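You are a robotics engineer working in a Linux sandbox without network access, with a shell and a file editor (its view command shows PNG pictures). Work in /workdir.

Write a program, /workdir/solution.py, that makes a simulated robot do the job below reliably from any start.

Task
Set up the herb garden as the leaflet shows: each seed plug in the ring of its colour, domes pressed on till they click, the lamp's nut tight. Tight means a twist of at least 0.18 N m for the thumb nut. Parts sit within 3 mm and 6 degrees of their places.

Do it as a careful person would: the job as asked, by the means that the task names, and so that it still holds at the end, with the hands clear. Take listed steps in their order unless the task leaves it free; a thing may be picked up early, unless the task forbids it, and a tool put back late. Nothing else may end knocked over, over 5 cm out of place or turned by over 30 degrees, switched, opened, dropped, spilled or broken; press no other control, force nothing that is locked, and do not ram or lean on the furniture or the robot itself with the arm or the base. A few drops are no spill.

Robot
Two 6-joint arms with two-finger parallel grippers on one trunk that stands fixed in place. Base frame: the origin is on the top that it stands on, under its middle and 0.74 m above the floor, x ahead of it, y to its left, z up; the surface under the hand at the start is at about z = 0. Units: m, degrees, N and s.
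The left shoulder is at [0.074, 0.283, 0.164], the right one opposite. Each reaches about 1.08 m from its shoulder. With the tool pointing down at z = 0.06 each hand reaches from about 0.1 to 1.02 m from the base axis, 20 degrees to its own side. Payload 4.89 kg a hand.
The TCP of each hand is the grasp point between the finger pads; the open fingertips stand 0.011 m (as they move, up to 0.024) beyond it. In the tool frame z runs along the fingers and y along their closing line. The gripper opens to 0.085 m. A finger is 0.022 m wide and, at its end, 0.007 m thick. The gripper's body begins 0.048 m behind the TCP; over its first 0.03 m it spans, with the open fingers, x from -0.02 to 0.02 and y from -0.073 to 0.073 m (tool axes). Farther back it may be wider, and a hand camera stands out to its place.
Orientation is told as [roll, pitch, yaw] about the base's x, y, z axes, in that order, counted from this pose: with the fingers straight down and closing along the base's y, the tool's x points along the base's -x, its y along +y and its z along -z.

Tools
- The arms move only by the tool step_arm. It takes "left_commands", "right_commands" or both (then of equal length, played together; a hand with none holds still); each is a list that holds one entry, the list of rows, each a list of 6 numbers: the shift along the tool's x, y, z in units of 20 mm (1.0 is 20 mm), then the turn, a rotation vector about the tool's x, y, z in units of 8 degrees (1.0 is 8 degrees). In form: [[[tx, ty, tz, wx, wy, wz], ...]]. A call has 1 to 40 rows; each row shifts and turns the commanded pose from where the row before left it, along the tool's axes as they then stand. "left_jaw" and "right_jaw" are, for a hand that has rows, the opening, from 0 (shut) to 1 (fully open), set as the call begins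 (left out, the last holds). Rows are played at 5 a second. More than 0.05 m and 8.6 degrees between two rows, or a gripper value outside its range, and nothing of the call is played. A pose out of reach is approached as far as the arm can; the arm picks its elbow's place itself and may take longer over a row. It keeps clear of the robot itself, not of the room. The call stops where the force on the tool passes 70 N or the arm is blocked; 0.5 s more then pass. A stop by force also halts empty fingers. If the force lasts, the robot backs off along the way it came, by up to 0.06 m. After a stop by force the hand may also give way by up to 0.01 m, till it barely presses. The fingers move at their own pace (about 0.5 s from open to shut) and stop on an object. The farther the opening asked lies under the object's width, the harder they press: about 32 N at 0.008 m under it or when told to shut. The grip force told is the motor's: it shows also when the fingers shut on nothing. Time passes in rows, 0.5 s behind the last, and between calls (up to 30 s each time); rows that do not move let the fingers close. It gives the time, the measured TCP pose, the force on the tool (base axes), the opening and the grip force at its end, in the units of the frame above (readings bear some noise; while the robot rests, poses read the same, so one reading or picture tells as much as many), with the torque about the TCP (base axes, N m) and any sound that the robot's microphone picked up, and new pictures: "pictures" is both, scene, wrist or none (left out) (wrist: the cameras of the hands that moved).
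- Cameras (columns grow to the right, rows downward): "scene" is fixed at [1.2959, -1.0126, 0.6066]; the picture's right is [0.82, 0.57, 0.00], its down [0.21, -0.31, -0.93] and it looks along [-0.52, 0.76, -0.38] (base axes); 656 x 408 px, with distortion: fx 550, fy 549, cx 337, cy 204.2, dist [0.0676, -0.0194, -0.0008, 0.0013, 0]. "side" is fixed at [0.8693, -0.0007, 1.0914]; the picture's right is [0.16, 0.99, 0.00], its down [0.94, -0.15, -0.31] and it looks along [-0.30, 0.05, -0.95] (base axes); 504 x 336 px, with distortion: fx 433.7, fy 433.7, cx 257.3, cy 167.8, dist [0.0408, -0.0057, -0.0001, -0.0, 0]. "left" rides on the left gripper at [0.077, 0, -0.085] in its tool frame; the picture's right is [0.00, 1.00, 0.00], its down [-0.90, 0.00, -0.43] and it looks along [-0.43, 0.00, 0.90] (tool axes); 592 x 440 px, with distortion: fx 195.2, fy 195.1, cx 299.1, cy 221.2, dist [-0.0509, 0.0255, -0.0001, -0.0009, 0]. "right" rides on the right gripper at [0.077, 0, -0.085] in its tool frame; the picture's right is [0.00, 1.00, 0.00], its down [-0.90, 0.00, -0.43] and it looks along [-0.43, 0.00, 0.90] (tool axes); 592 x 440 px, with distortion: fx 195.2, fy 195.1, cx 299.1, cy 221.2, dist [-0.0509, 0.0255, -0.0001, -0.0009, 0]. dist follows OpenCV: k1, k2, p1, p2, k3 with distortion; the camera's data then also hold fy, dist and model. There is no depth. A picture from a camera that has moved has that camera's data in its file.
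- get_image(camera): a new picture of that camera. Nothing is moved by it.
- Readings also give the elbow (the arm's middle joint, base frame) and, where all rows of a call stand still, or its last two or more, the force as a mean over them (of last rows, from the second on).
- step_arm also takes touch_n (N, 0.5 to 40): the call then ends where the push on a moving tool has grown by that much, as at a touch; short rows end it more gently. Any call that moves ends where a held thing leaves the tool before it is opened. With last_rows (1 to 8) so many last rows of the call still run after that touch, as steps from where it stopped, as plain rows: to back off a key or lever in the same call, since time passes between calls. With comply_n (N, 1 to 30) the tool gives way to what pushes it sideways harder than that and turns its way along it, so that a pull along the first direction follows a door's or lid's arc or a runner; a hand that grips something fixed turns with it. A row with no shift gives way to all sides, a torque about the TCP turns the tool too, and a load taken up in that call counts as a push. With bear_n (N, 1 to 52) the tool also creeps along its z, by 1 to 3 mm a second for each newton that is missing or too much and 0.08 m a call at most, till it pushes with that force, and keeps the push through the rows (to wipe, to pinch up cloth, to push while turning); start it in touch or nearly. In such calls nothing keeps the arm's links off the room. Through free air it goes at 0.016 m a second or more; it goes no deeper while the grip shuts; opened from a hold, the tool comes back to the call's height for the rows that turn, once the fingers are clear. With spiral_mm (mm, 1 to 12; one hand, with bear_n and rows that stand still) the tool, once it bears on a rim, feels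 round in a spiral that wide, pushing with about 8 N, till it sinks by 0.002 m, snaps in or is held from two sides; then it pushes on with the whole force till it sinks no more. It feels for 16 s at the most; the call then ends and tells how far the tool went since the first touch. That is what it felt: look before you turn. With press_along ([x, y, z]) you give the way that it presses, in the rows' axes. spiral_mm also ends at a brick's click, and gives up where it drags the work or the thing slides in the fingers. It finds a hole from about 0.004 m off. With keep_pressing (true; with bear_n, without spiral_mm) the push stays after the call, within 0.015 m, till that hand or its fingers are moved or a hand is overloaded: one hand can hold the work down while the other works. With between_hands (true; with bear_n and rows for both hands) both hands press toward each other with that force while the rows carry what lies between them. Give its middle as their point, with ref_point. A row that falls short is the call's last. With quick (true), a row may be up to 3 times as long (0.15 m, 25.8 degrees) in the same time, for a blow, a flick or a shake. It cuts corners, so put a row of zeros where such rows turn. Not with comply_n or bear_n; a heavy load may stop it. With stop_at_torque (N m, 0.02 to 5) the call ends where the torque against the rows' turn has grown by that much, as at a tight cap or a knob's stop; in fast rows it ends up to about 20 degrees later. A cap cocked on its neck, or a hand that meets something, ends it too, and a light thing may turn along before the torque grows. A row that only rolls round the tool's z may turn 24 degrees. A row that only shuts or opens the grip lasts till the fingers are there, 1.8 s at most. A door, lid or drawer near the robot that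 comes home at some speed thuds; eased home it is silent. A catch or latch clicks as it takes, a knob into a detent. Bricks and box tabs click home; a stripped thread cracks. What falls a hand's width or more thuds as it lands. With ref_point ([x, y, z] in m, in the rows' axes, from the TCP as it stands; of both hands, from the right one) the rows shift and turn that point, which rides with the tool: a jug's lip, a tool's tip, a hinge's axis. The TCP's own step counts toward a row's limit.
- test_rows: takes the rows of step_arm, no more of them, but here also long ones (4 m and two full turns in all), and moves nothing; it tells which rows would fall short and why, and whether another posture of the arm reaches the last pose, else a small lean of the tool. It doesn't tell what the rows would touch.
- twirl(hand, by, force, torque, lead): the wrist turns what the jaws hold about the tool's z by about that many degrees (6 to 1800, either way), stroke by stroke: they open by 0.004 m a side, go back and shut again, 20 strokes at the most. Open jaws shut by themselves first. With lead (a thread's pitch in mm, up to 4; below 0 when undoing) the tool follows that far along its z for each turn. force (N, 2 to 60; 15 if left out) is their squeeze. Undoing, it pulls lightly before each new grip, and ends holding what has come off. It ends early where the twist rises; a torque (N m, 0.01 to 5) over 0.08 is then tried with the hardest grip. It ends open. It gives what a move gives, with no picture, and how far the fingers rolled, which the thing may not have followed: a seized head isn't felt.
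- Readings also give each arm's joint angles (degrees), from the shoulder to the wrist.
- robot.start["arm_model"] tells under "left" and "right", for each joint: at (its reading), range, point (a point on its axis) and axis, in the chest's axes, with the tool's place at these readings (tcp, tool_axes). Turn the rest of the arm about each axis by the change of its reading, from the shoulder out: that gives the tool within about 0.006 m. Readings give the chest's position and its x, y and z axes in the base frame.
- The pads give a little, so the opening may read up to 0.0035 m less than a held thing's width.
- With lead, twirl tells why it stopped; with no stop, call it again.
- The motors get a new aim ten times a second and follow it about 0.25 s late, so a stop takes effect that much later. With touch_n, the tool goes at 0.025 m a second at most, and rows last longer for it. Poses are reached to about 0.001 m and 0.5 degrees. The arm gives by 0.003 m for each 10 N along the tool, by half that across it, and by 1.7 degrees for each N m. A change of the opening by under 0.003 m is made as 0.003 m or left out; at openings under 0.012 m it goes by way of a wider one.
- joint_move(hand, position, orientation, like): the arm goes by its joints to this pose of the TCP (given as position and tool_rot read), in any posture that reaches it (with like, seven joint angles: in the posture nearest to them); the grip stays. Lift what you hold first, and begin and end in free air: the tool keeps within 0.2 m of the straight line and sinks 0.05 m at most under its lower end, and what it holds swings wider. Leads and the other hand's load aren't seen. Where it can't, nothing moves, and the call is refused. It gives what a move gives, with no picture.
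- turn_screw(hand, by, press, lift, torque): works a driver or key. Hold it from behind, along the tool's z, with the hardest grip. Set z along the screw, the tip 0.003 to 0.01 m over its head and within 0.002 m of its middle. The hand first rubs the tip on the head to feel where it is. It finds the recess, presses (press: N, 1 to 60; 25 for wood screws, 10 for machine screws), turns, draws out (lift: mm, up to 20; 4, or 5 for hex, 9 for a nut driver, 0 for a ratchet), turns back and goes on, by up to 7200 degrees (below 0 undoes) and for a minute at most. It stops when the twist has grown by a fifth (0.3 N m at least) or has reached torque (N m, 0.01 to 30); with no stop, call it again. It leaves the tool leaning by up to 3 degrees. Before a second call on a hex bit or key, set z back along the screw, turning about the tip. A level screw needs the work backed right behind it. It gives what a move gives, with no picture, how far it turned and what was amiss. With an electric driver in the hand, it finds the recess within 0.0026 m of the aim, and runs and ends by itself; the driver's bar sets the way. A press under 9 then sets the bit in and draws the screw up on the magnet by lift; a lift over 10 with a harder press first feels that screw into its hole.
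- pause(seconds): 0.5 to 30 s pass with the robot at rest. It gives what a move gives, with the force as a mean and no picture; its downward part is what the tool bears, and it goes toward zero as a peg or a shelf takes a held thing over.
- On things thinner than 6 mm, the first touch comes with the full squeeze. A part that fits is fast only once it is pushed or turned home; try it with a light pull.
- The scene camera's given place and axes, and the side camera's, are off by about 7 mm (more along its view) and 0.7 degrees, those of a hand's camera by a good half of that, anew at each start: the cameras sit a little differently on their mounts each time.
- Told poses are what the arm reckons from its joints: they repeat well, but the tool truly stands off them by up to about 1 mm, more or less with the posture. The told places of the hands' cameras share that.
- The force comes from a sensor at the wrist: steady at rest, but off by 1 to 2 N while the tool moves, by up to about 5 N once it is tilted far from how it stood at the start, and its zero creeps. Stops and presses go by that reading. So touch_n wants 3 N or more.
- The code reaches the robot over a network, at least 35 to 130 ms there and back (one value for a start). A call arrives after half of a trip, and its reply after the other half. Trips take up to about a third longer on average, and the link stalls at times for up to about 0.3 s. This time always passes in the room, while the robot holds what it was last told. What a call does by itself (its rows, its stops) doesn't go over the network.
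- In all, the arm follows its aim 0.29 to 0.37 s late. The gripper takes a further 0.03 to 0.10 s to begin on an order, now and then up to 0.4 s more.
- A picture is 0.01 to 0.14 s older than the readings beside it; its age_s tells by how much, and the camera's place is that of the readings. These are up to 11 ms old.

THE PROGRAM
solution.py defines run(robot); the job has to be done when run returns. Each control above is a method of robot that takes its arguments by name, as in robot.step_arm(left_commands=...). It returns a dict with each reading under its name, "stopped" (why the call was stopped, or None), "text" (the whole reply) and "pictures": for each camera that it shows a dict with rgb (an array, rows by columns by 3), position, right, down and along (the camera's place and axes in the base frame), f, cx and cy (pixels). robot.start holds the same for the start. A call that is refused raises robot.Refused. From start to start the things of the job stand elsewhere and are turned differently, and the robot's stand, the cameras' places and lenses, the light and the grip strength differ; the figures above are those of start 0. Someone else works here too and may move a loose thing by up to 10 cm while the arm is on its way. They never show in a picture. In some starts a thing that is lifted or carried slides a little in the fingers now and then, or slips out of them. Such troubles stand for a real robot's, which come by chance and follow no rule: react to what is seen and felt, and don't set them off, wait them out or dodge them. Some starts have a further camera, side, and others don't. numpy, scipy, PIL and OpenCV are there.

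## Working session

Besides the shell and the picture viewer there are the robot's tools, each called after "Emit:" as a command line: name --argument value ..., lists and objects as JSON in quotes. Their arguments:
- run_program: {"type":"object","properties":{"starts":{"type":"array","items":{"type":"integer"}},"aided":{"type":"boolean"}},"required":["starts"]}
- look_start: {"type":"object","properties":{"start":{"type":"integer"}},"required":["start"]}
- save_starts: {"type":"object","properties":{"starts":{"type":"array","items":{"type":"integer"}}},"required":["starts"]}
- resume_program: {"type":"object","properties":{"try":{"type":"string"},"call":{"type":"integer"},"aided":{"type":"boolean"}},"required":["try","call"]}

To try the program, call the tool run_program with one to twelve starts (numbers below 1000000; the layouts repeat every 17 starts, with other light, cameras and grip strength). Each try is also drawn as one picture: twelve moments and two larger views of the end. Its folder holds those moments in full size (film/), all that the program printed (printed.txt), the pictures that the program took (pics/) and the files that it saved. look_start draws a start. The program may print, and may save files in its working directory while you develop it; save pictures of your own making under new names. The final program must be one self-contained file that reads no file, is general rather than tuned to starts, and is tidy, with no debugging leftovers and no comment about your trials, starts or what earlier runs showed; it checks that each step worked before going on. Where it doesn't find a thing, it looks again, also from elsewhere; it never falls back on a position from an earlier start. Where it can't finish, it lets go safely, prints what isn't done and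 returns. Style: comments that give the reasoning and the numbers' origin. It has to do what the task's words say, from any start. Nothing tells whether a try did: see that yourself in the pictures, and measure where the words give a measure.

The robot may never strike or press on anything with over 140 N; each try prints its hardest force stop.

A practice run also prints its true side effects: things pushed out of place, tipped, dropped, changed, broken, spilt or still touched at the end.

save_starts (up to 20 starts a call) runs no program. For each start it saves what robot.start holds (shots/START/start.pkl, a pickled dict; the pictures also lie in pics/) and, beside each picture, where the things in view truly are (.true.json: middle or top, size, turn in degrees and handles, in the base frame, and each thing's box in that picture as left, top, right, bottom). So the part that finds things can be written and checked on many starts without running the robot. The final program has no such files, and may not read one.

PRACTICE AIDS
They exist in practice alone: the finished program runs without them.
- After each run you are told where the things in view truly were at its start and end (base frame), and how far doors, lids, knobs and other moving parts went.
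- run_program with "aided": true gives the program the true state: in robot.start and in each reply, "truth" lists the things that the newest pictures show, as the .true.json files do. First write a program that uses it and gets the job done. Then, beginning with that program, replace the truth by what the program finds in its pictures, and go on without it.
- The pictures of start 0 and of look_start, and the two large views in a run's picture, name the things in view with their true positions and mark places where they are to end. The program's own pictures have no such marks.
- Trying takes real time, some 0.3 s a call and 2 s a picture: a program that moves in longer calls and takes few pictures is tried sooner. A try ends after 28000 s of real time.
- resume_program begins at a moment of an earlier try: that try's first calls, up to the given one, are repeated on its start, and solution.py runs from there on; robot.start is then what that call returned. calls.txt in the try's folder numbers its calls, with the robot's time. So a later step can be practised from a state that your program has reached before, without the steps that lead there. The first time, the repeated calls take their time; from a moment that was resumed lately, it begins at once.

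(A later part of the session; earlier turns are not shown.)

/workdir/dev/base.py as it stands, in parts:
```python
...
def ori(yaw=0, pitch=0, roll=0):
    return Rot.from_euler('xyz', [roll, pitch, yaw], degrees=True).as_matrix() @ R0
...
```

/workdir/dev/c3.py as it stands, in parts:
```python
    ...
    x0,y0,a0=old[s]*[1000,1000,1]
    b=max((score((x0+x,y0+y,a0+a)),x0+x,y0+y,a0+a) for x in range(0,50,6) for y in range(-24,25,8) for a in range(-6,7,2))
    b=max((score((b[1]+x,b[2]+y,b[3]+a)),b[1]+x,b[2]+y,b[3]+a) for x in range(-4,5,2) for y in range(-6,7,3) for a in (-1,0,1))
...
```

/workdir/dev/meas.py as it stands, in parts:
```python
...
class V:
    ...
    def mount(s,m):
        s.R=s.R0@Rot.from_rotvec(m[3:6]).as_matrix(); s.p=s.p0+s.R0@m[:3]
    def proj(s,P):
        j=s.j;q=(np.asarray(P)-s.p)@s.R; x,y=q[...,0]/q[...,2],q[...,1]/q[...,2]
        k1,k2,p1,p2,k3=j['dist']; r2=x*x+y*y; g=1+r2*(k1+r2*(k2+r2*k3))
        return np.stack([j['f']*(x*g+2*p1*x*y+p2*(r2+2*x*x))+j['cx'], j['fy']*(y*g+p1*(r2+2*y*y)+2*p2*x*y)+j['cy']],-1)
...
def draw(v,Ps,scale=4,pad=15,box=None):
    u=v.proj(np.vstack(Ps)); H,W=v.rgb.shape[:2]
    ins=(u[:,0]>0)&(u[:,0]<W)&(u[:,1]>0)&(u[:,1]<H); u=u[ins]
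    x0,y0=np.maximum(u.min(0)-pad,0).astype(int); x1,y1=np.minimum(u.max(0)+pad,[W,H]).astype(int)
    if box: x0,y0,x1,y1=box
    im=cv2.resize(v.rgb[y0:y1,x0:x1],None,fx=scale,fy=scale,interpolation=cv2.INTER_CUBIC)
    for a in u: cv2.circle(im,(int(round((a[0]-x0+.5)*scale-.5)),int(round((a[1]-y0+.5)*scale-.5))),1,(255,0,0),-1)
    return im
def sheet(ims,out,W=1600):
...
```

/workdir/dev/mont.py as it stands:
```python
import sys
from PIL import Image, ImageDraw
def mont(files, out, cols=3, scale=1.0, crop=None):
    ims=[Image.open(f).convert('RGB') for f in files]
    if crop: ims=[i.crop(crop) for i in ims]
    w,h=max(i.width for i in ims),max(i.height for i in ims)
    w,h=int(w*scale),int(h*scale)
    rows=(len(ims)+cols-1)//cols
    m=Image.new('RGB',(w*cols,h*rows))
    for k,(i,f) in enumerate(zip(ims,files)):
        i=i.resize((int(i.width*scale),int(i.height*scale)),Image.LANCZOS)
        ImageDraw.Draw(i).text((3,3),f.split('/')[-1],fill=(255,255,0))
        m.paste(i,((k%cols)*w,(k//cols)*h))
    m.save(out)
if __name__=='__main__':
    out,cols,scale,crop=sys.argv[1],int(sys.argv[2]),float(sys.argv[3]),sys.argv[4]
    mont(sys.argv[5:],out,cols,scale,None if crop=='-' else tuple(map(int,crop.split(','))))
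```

View /workdir/tmp/a.png

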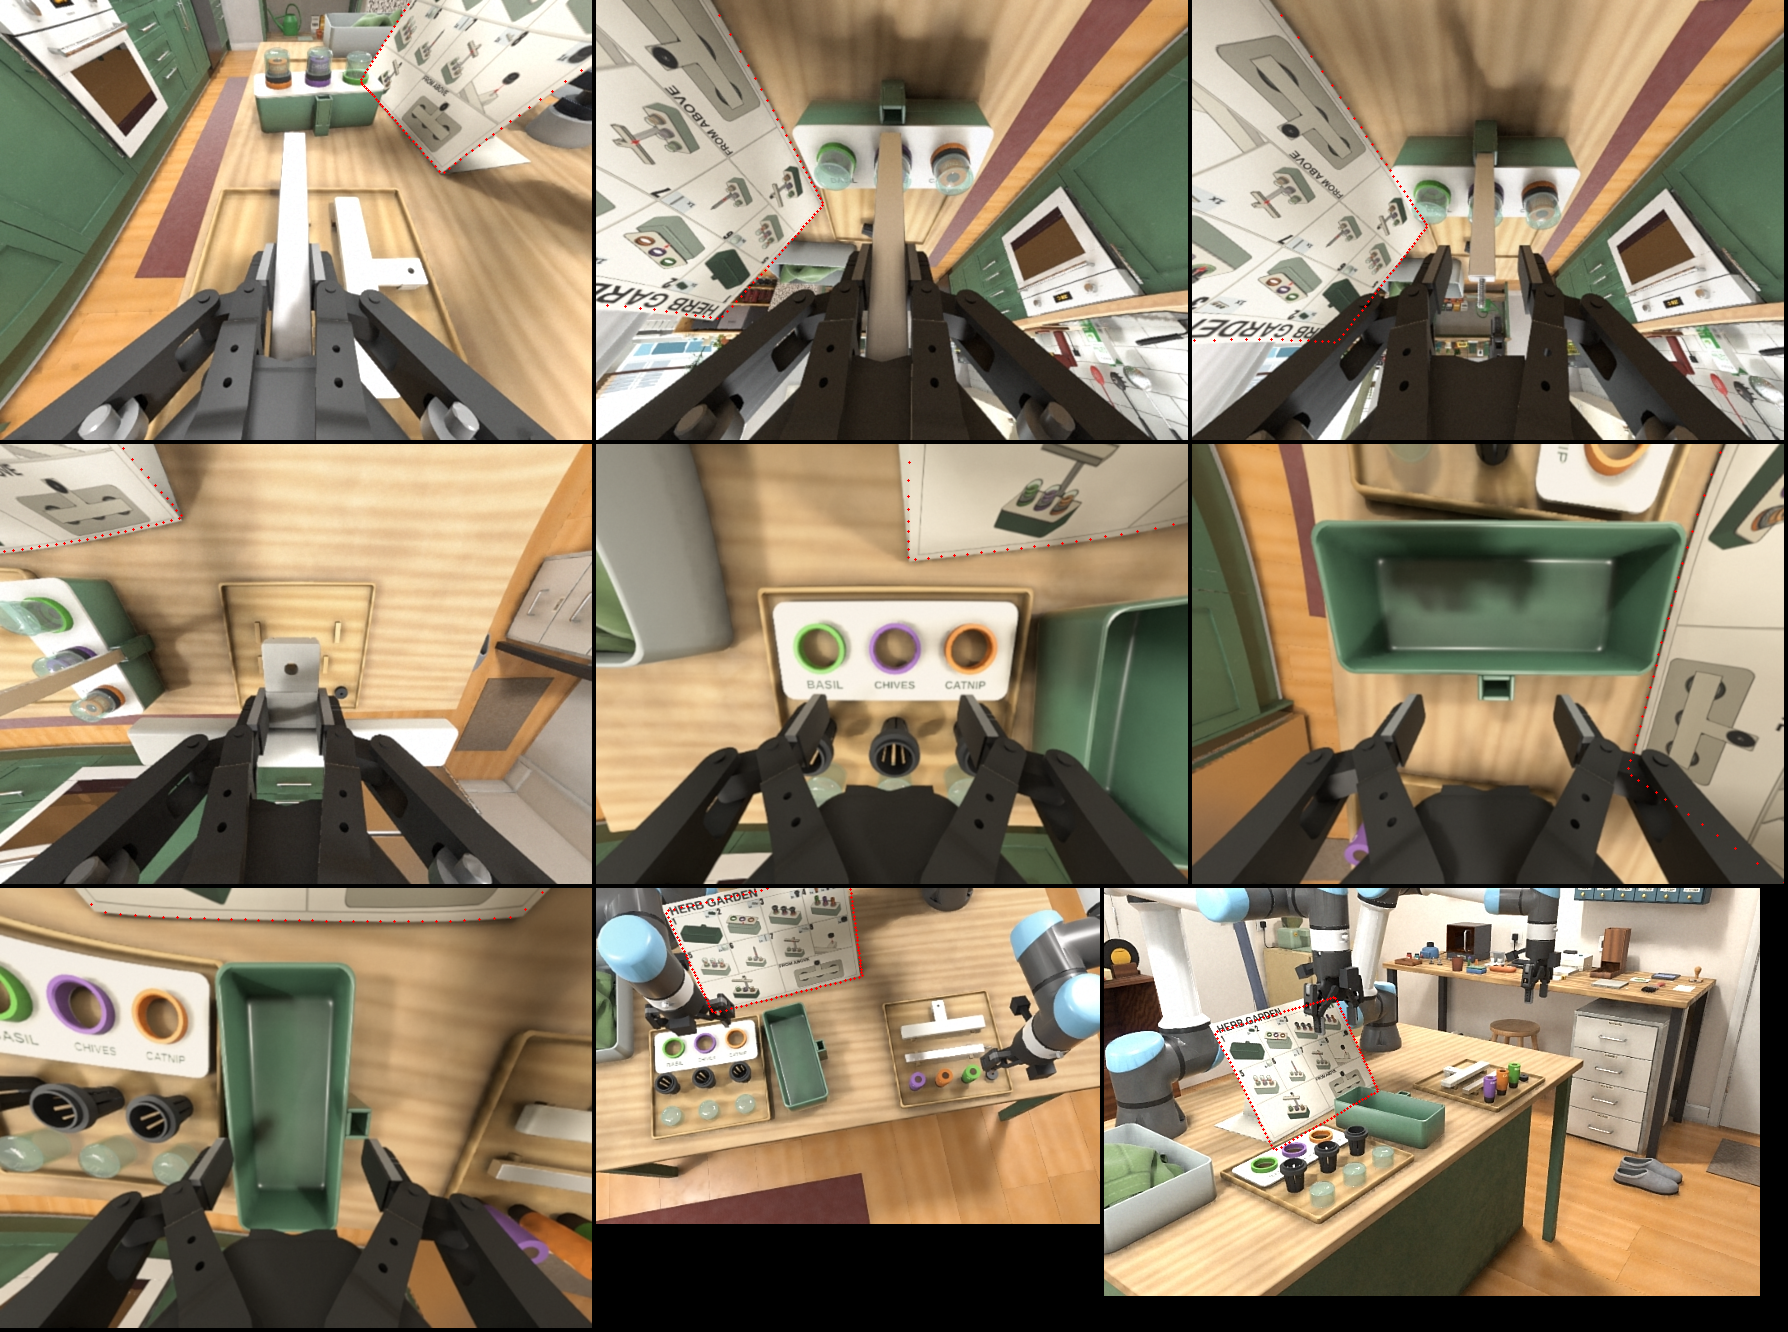

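```bash
cd /workdir/dev && sed -i 's/    x0,y0=np.maximum(u.min(0)-pad,0).astype(int); x1,y1=np.minimum(u.max(0)+pad,\[W,H\]).astype(int)/    if len(u): x0,y0=np.maximum(u.min(0)-pad,0).astype(int); x1,y1=np.minimum(u.max(0)+pad,[W,H]).astype(int)\n    else: x0,y0,x1,y1=0,0,W,H/' meas.py && sed -i 's/range(0,50,6)/range(0,50,7)/' c3.py && python3 c3.py;  python3 k1.py | sed 's/np.float64//g'
```

```text
0 [ 128.4  250.  -102.    97. ]
1 [122.2 241.   19.   96. ]
2 [113.3 221.   28.   92. ]
3 [  65.3  207.  -131.    80. ]
4 [104.7 266.  -18.  102. ]
5 [ 138.  227. -140.   96.]
6 [102.6 215.  -14.   88. ]
7 [149.7 234.  -32.   89. ]
8 [121.1 248.    1.   80. ]
9 [121.4 245.   36.   87. ]
10 [143.9 223.  -89.   97. ]
11 [104.2 222.  -68.  100. ]
12 [113.3 191.  -71.   89. ]
13 [128.7 189.  -20.   91. ]
14 [144.2 215.   -8.   82. ]
15 [ 118.5  235.  -113.    97. ]
16 [119.6 240.  -33.   98. ]
[[ 0.22900807 -0.31861037  0.265     ]
 [ 0.16077279  0.09580964  0.265     ]]
[0.62, -0.55, 0.035] 0.06061905132974986
[0.62, -0.55, 0.06] 0.06528957451886735
[0.62, -0.55, 0.013] 0.05614738080833883
[0.613, -0.405, 0.035] 0.08705417589401271
[0.536, -0.405, 0.066] 0.1088645228519184
0 [[0.22, -0.32], [0.16, 0.1]] {'b tank': (0.198), 'g deck': (0.128), 'basket': (0.096), 'd plug': (0.188), 'p post': (0.194), 'w lamp': (0.202), 'r dome': (0.077), 'mb nut': (0.198)}
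1 [[0.2, -0.2], [0.16, 0.22]] {'b tank': (0.175), 'g deck': (0.13), 'basket': (0.125), 'd plug': (0.083), 'p post': (0.092), 'w lamp': (0.119), 'r dome': (0.12), 'mb nut': (0.074)}
2 [[0.17, -0.18], [0.15, 0.24]] {'b tank': (0.135), 'g deck': (0.122), 'basket': (0.122), 'd plug': (0.084), 'p post': (0.095), 'w lamp': (0.122), 'r dome': (0.118), 'mb nut': (0.066)}
3 [[0.11, -0.33], [0.18, 0.09]] {'b tank': (0.078), 'g deck': (0.003), 'basket': (0.003), 'd plug': (0.204), 'p post': (0.214), 'w lamp': (0.233), 'r dome': (0.006), 'mb nut': (0.208)}
4 [[0.25, -0.24], [0.16, 0.17]] {'b tank': (0.204), 'g deck': (0.148), 'basket': (0.129), 'd plug': (0.12), 'p post': (0.126), 'w lamp': (0.145), 'r dome': (0.119), 'mb nut': (0.118)}
5 [[0.19, -0.36], [0.14, 0.06]] {'b tank': (0.134), 'g deck': (0.063), 'basket': (0.04), 'd plug': (0.212), 'p post': (0.222), 'w lamp': (0.233), 'r dome': (0.028), 'mb nut': (0.225)}
6 [[0.15, -0.22], [0.16, 0.2]] {'b tank': (0.136), 'g deck': (0.08), 'basket': (0.077), 'd plug': (0.103), 'p post': (0.109), 'w lamp': (0.129), 'r dome': (0.071), 'mb nut': (0.098)}
7 [[0.17, -0.24], [0.18, 0.18]] {'b tank': (0.138), 'g deck': (0.08), 'basket': (0.071), 'd plug': (0.128), 'p post': (0.136), 'w lamp': (0.162), 'r dome': (0.066), 'mb nut': (0.118)}
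8 [[0.15, -0.2], [0.22, 0.22]] {'b tank': (0.128), 'g deck': (0.105), 'basket': (0.103), 'd plug': (0.135), 'p post': (0.146), 'w lamp': (0.179), 'r dome': (0.097), 'mb nut': (0.119)}
9 [[0.17, -0.17], [0.2, 0.25]] {'b tank': (0.16), 'g deck': (0.144), 'basket': (0.134), 'd plug': (0.093), 'p post': (0.104), 'w lamp': (0.127), 'r dome': (0.126), 'mb nut': (0.074)}
10 [[0.19, -0.3], [0.14, 0.11]] {'b tank': (0.13), 'g deck': (0.076), 'basket': (0.049), 'd plug': (0.164), 'p post': (0.173), 'w lamp': (0.187), 'r dome': (0.035), 'mb nut': (0.173)}
11 [[0.2, -0.29], [0.13, 0.13]] {'b tank': (0.146), 'g deck': (0.085), 'basket': (0.062), 'd plug': (0.148), 'p post': (0.156), 'w lamp': (0.169), 'r dome': (0.05), 'mb nut': (0.159)}
12 [[0.13, -0.28], [0.13, 0.14]] {'b tank': (0.16), 'g deck': (0.041), 'basket': (0.017), 'd plug': (0.146), 'p post': (0.151), 'w lamp': (0.167), 'r dome': (0.017), 'mb nut': (0.149)}
13 [[0.13, -0.23], [0.12, 0.19]] {'b tank': (0.122), 'g deck': (0.067), 'basket': (0.065), 'd plug': (0.1), 'p post': (0.103), 'w lamp': (0.117), 'r dome': (0.061), 'mb nut': (0.102)}
14 [[0.13, -0.21], [0.18, 0.21]] {'b tank': (0.145), 'g deck': (0.087), 'basket': (0.083), 'd plug': (0.108), 'p post': (0.114), 'w lamp': (0.134), 'r dome': (0.075), 'mb nut': (0.1)}
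15 [[0.2, -0.33], [0.15, 0.09]] {'b tank': (0.208), 'g deck': (0.105), 'basket': (0.076), 'd plug': (0.199), 'p post': (0.203), 'w lamp': (0.206), 'r dome': (0.058), 'mb nut': (0.209)}
16 [[0.21, -0.25], [0.15, 0.17]] {'b tank': (0.142), 'g deck': (0.109), 'basket': (0.091), 'd plug': (0.127), 'p post': (0.131), 'w lamp': (0.148), 'r dome': (0.082), 'mb nut': (0.125)}
```

View /workdir/tmp/a.png

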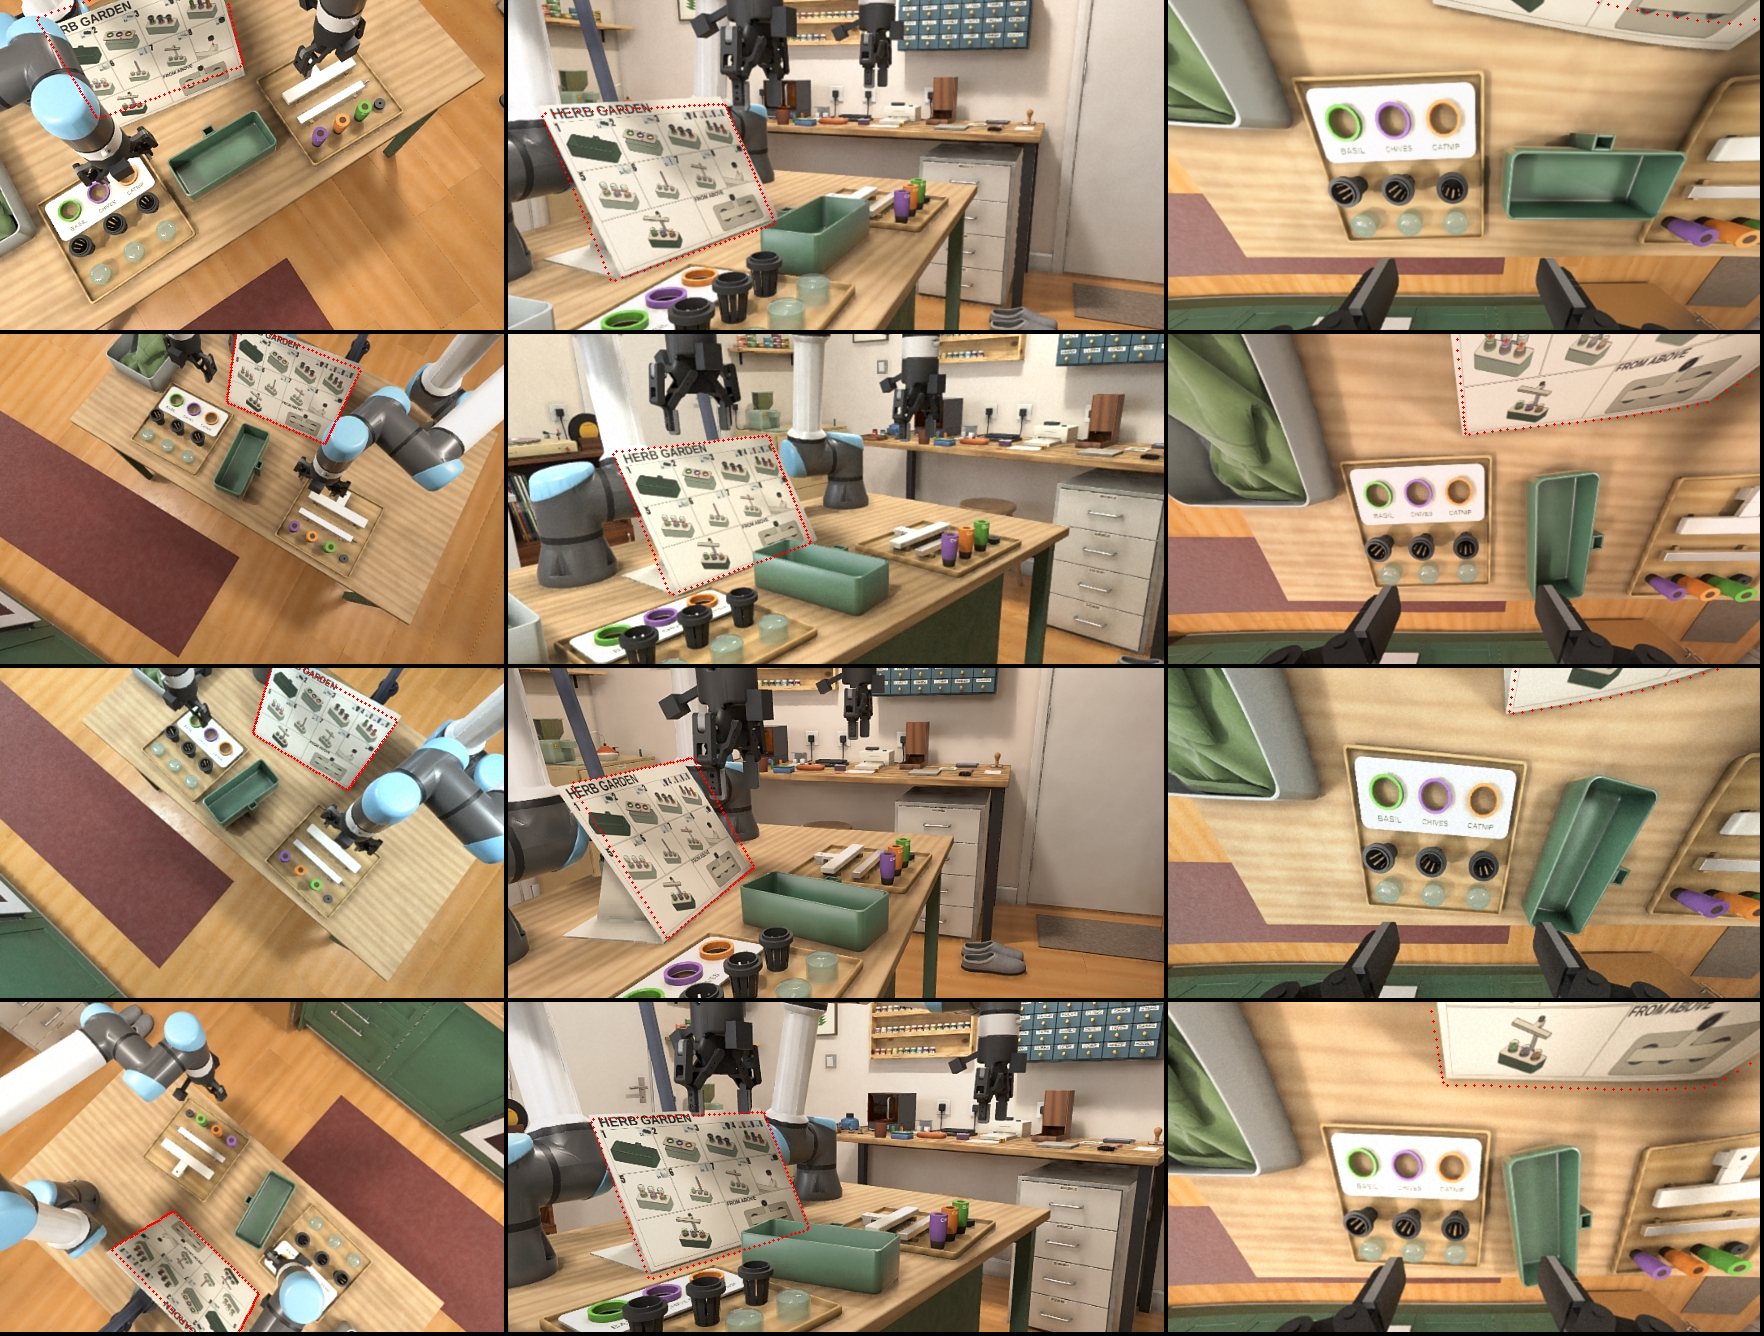

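```bash
cd /workdir/dev && cat > g1.py <<'EOF'
from meas import *
import pickle
from base import ori
ims=[]
for s,h,c in ((5,'right','scene'),(10,'right','scene'),(12,'right','scene'),(3,'right','scene'),(10,'left','scene'),(0,'right','scene'),(15,'right','scene'),(16,'right','scene')):
    st=pickle.load(open(f'../shots/{s}/start.pkl','rb')); v=V(f'../shots/{s}/pics/000_{c}'); p=np.array(st[h+'_position']); R=ori(0)
    # ortho view onto the tool's x-z plane
    X,Z=np.meshgrid(np.arange(-.14,.14,.0006),np.arange(-.2,.03,.0006)); P=p+X[...,None]*R[:,0]+Z[...,None]*R[:,2]
    uv=v.proj(P).astype(np.float32); im=cv2.remap(v.rgb,uv[...,0],uv[...,1],cv2.INTER_CUBIC); im=(255*(im/255)**.6).astype(np.uint8)
    for x in np.arange(-.12,.13,.02):
        for z in np.arange(-.18,.021,.02): cv2.circle(im,(int((x+.14)/.0006),int((z+.2)/.0006)),1 if abs(x)+abs(z)>1e-6 else 3,(255,0,0),-1)
    print(s,np.round((v.p-p)@R,2)); ims.append(im)
sheet(ims,'../tmp/a.png',1900)
EOF
python3 g1.py; cd ..; python3 dev/mont.py tmp/b.png 3 1.0 - runs/006_start0/pics/180_scene.png runs/006_start0/pics/192_scene.png runs/007_start0/pics/215_scene.png
```

```text
5 [-0.76 -0.47 -0.07]
10 [-0.35 -0.62 -0.1 ]
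12 [-0.64 -0.57 -0.04]
3 [-0.39 -0.69 -0.05]
10 [-0.34 -1.16 -0.07]
0 [-0.79 -0.78 -0.31]
15 [-0.23  1.14 -0.17]
16 [-0.38 -0.61 -0.16]
```

View /workdir/tmp/a.png

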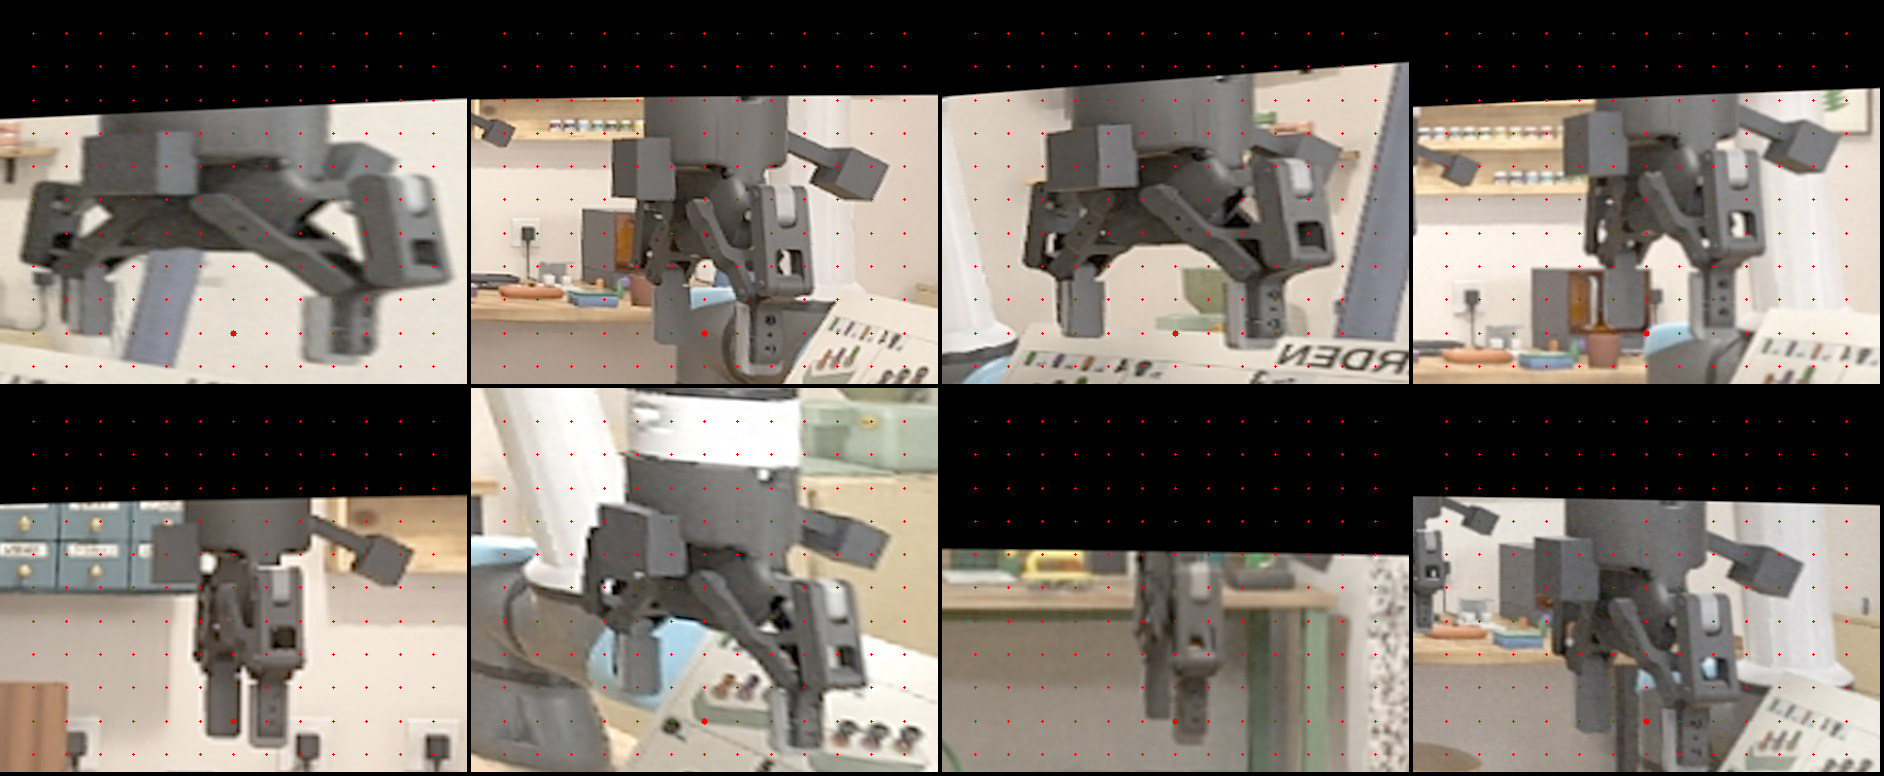

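View /workdir/tmp/b.png

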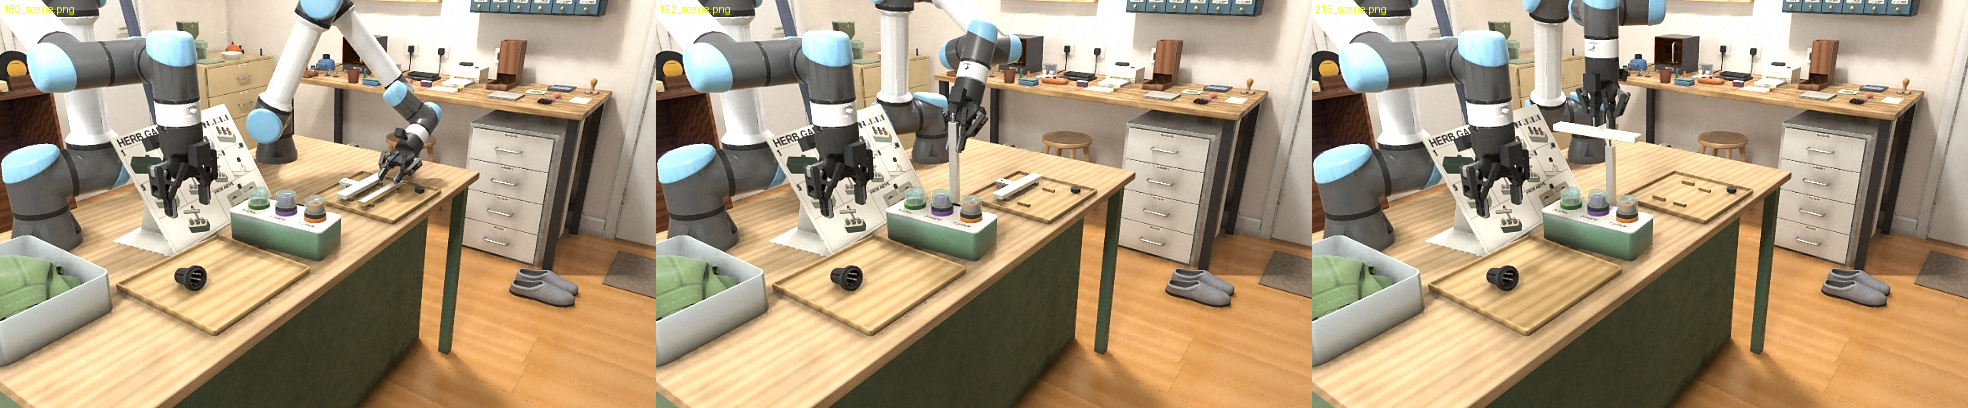

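```bash
cd /workdir/dev && cat > col1.py <<'EOF'
from meas import *
import glob
def wood(rgb):
    c=rgb[:260:2,::2].reshape(-1,3).astype(float)+4; u=np.log(c[:,1]/c[:,0]); v=np.log(c[:,2]/c[:,1])
    k=(u>-.28)&(u<-.04)&(v>-.38)&(v<-.17)&(c[:,1]>70)&(c[:,0]<255)
    return np.median(u[k]),np.median(v[k]),np.median(c[k,1]),k.mean()
for f in sorted(glob.glob('../runs/00[2367]_start0/pics/*_[rl]*.png'))[::3]:
    print(f[8:],np.round(wood(cv2.imread(f)[:,:,::-1]),2))
rows={}
for s in range(17):
  for h in('left','right'):
    v=V(f'../shots/{s}/pics/000_{h}'); u0,v0,g0,fr=wood(v.rgb); print(s,h,np.round([u0,v0,g0,fr],2),end=' | ')
    n=(v.rgb+4.)/(g0*np.array([np.exp(-u0),1,np.exp(v0)]))*np.array([1.17,1,.76])
    for t in json.load(open(f'../shots/{s}/pics/000_{h}.true.json'))['things']:
        if abs(t['centre'][1]-v.p[1])>.3: continue
        c=np.array(t['centre']); 
        if 'plug' in t['name']: c[2]=.074
        uv=v.proj(c).round().astype(int)
        if not(10<uv[0]<580 and 10<uv[1]<245): continue
        r=int(.02/np.linalg.norm(c-v.p)*195)
        w=n[uv[1]-r:uv[1]+r+1,uv[0]-r:uv[0]+r+1].reshape(-1,3)
        key={'basil':w[:,1]-(w[:,0]+w[:,2])/2,'chive':w[:,2]-w[:,1],'catni':w[:,0]-w[:,1]}.get(t['name'][:5])
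        if key is None: w=n[uv[1]-3:uv[1]+4,uv[0]-3:uv[0]+4].reshape(-1,3)
        else: w=w[key>np.percentile(key,70)]
        rows.setdefault(t['name'],[]).append(np.median(w,0))
for k,w in rows.items():
    w=np.array(w); print('\n',k,len(w)); 
    for nm,a in(('G',w[:,1]),('u',np.log(w[:,1]/w[:,0])),('v',np.log(w[:,2]/w[:,1]))): print('   ',nm,np.round(np.percentile(a,[0,10,50,90,100]),2),end='')
EOF
python3 col1.py
```

```text
002_start0/pics/000_left.png [-1.70e-01 -2.70e-01  1.86e+02  4.00e-01]
002_start0/pics/004_right.png [ -0.19  -0.32 143.     0.5 ]
002_start0/pics/014_right.png [-1.90e-01 -3.20e-01  1.94e+02  4.20e-01]
002_start0/pics/022_right.png [ -0.2   -0.32 150.     0.43]
002_start0/pics/034_left.png [-1.70e-01 -2.70e-01  1.81e+02  6.60e-01]
002_start0/pics/042_left.png [ -0.17  -0.26 167.     0.79]
002_start0/pics/052_left.png [ -0.17  -0.26 163.     0.66]
003_start0/pics/020_right.png [ -0.19  -0.31 149.     0.48]
003_start0/pics/030_right.png [ -0.2   -0.33 147.     0.59]
003_start0/pics/049_right.png [ -0.19  -0.32 148.     0.53]
003_start0/pics/071_right.png [ -0.19  -0.33 165.     0.5 ]
003_start0/pics/092_left.png [-1.6e-01 -2.6e-01  1.8e+02  5.3e-01]
003_start0/pics/113_left.png [-1.70e-01 -2.80e-01  1.91e+02  6.00e-01]
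003_start0/pics/137_right.png [ -0.19  -0.32 181.     0.44]
003_start0/pics/161_right.png [ -0.19  -0.33 176.     0.5 ]
006_start0/pics/183_left.png [ -0.18  -0.29 142.     0.38]
006_start0/pics/191_left.png [ -0.19  -0.3  141.     0.26]
006_start0/pics/199_left.png [ -0.18  -0.29 141.     0.42]
007_start0/pics/204_left.png [-1.70e-01 -2.70e-01  1.77e+02  8.00e-01]
007_start0/pics/212_left.png [-1.7e-01 -2.6e-01  1.9e+02  3.2e-01]
007_start0/pics/219_left.png [-1.70e-01 -2.60e-01  1.88e+02  3.40e-01]
007_start0/pics/229_left.png [ -0.17  -0.29 159.     0.92]
007_start0/pics/235_left.png [-1.70e-01 -2.70e-01  1.88e+02  3.80e-01]
0 left [-1.70e-01 -2.70e-01  1.86e+02  4.00e-01] | 0 right [ -0.19  -0.31 158.     0.45] | 1 left [-1.80e-01 -2.90e-01  1.91e+02  5.20e-01] | 1 right [-1.80e-01 -2.90e-01  1.89e+02  3.60e-01] | 2 left [-1.80e-01 -3.10e-01  1.84e+02  4.00e-01] | 2 right [-1.40e-01 -2.70e-01  1.78e+02  4.30e-01] | 3 left [-1.80e-01 -3.00e-01  1.89e+02  4.50e-01] | 3 right [-1.80e-01 -2.90e-01  1.86e+02  5.20e-01] | 4 left [ -0.22  -0.32 175.     0.29] | 4 right [ -0.2   -0.31 177.     0.28] | 5 left [ -0.2   -0.31 175.     0.65] | 5 right [ -0.24  -0.31 162.     0.4 ] | 6 left [ -0.21  -0.31 173.     0.57] | 6 right [-1.80e-01 -3.00e-01  1.88e+02  4.60e-01] | 7 left [-1.80e-01 -2.80e-01  1.85e+02  5.70e-01] | 7 right [-1.60e-01 -2.70e-01  1.82e+02  6.30e-01] | 8 left [-1.60e-01 -2.50e-01  1.94e+02  5.70e-01] | 8 right [-1.50e-01 -2.50e-01  1.76e+02  4.20e-01] | 9 left [-1.60e-01 -2.80e-01  1.97e+02  4.80e-01] | 9 right [ -0.2   -0.31 168.     0.25] | 10 left [-1.7e-01 -2.8e-01  1.9e+02  6.2e-01] | 10 right [-1.60e-01 -2.80e-01  1.82e+02  5.50e-01] | 11 left [ -0.2   -0.3  176.     0.66] | 11 right [ -0.2   -0.31 177.     0.48] | 12 left [-1.60e-01 -2.70e-01  1.93e+02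  5.20e-01] | 12 right [ -0.21  -0.31 168.     0.41] | 13 left [ -0.21  -0.3  167.     0.62] | 13 right [ -0.19  -0.29 173.     0.54] | 14 left [ -0.22  -0.29 177.     0.67] | 14 right [-1.80e-01 -2.90e-01  1.85e+02  6.10e-01] | 15 left [ -0.17  -0.3  161.     0.51] | 15 right [ -0.21  -0.31 176.     0.36] | 16 left [ -0.19  -0.29 176.     0.62] | 16 right [-1.20e-01 -2.80e-01  1.92e+02  5.40e-01] | 
 basil seed plug 17
    G [1.11 1.15 1.18 1.27 1.33]    u [0.38 0.4  0.41 0.42 0.44]    v [-0.78 -0.76 -0.74 -0.72 -0.72]
 chive seed plug 17
    G [0.49 0.53 0.62 0.68 0.71]    u [-0.33 -0.32 -0.3  -0.29 -0.29]    v [0.43 0.44 0.46 0.48 0.49]
 catnip seed plug 17
    G [0.64 0.7  0.83 0.99 1.09]    u [-0.5  -0.48 -0.42 -0.3  -0.23]    v [-0.77 -0.75 -0.63 -0.52 -0.47]
 lamp post 17
    G [1.23 1.25 1.34 1.42 1.48]    u [-0.01 -0.    0.02  0.03  0.07]    v [-0.03 -0.03 -0.    0.03  0.05]
 grow lamp 16
    G [1.31 1.34 1.37 1.42 1.48]    u [0.   0.01 0.03 0.04 0.07]    v [-0.02 -0.01  0.01  0.03  0.05]
 thumb nut 17
    G [0.41 0.41 0.45 0.56 0.58]    u [-0.04 -0.02  0.01  0.01  0.02]    v [-0.06 -0.04 -0.03 -0.02 -0.  ]
 herb garden tray 34
    G [0.36 0.73 0.93 1.05 1.21]    u [-0.18 -0.17 -0.15 -0.12  0.01]    v [-0.35 -0.32 -0.29 -0.2   0.01]
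 herb tank 26
    G [0.36 0.51 0.7  1.16 1.37]    u [0.01 0.08 0.22 0.28 0.33]    v [-0.25 -0.24 -0.2  -0.06  0.03]
 planting deck 17
    G [0.54 0.72 0.86 0.98 1.14]    u [-0.19 -0.17 -0.15 -0.13 -0.13]    v [-0.31 -0.29 -0.26 -0.23 -0.23]
 net basket 51
    G [0.09 0.16 0.25 0.49 0.68]    u [-0.34 -0.08 -0.02  0.01  0.02]    v [-0.28 -0.12 -0.04 -0.    0.02]
 clear dome 48
    G [0.99 1.   1.05 1.23 1.27]    u [0.02 0.02 0.03 0.04 0.07]    v [-0.15 -0.14 -0.13 -0.11 -0.07]
```

```bash
cd /workdir/dev && cat > g2.py <<'EOF'
from meas import *
ML=np.array([4.4,2.1,-3.5,.05,0,-.24])*[1e-3,1e-3,1e-3,np.pi/180,np.pi/180,np.pi/180]
MR=np.array([3.3,2.1,-7.7,-.09,-.6,-.24])*[1e-3,1e-3,1e-3,np.pi/180,np.pi/180,np.pi/180]
def z(f,c,r,s=360):
    v=V('../runs/'+f); v.mount(ML if 'left' in f else MR); c=np.array(c); d=c-v.p; d/=np.linalg.norm(d); e=np.cross(d,[0,0,1]); e/=np.linalg.norm(e); w=np.cross(d,e)
    X,Y=np.meshgrid(np.linspace(-r,r,s),np.linspace(-r,r,s)); uv=v.proj(c+X[...,None]*e+Y[...,None]*w).astype(np.float32)
    im=cv2.remap(v.rgb,uv[...,0],uv[...,1],cv2.INTER_CUBIC); im=(255*(im/255)**.75).astype(np.uint8); cv2.putText(im,f[:3]+f[-10:],(3,12),0,.45,(255,0,0)); return im
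ims=[z('002_start0/pics/032_left',[.634,.201,.04],.05),z('002_start0/pics/046_left',[.636,.336,.04],.05),z('002_start0/pics/034_left',[.635,.268,.04],.05),z('002_start0/pics/037_left',[.635,.268,.04],.05),z('002_start0/pics/050_left',[.635,.268,.04],.05),
z('002_start0/pics/014_right',[.537,-.405,.035],.045),z('002_start0/pics/008_right',[.537,-.405,.035],.045),z('002_start0/pics/014_right',[.613,-.405,.023],.04),z('002_start0/pics/016_right',[.613,-.315,.023],.04),z('002_start0/pics/046_left',[.638,.401,.013],.025),
z('002_start0/pics/032_left',[.568,.40,.022],.025),z('002_start0/pics/046_left',[.568,.40,.022],.025),z('006_start0/pics/202_left',[.508,-.02,.235],.025),z('007_start0/pics/222_left',[.508,-.02,.235],.03),z('007_start0/pics/219_left',[.508,-.02,.235],.03),
z('006_start0/pics/183_left',[.445,.305,.02],.05),z('002_start0/pics/052_left',[.445,.305,.02],.05),z('007_start0/pics/204_left',[.445,.305,.02],.04),z('002_start0/pics/020_right',[.508,-.02,.07],.03),z('006_start0/pics/189_left',[.508,-.02,.07],.04)]
sheet(ims,'../tmp/a.png',1830)
EOF
python3 g2.py; cd ..; python3 dev/mont.py tmp/b.png 4 1.2 100,40,492,400 runs/003_start0/pics/{023,027,030,034,057,063,086,092,113,127,137,161}_*.png
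```

```text
(no output)
```

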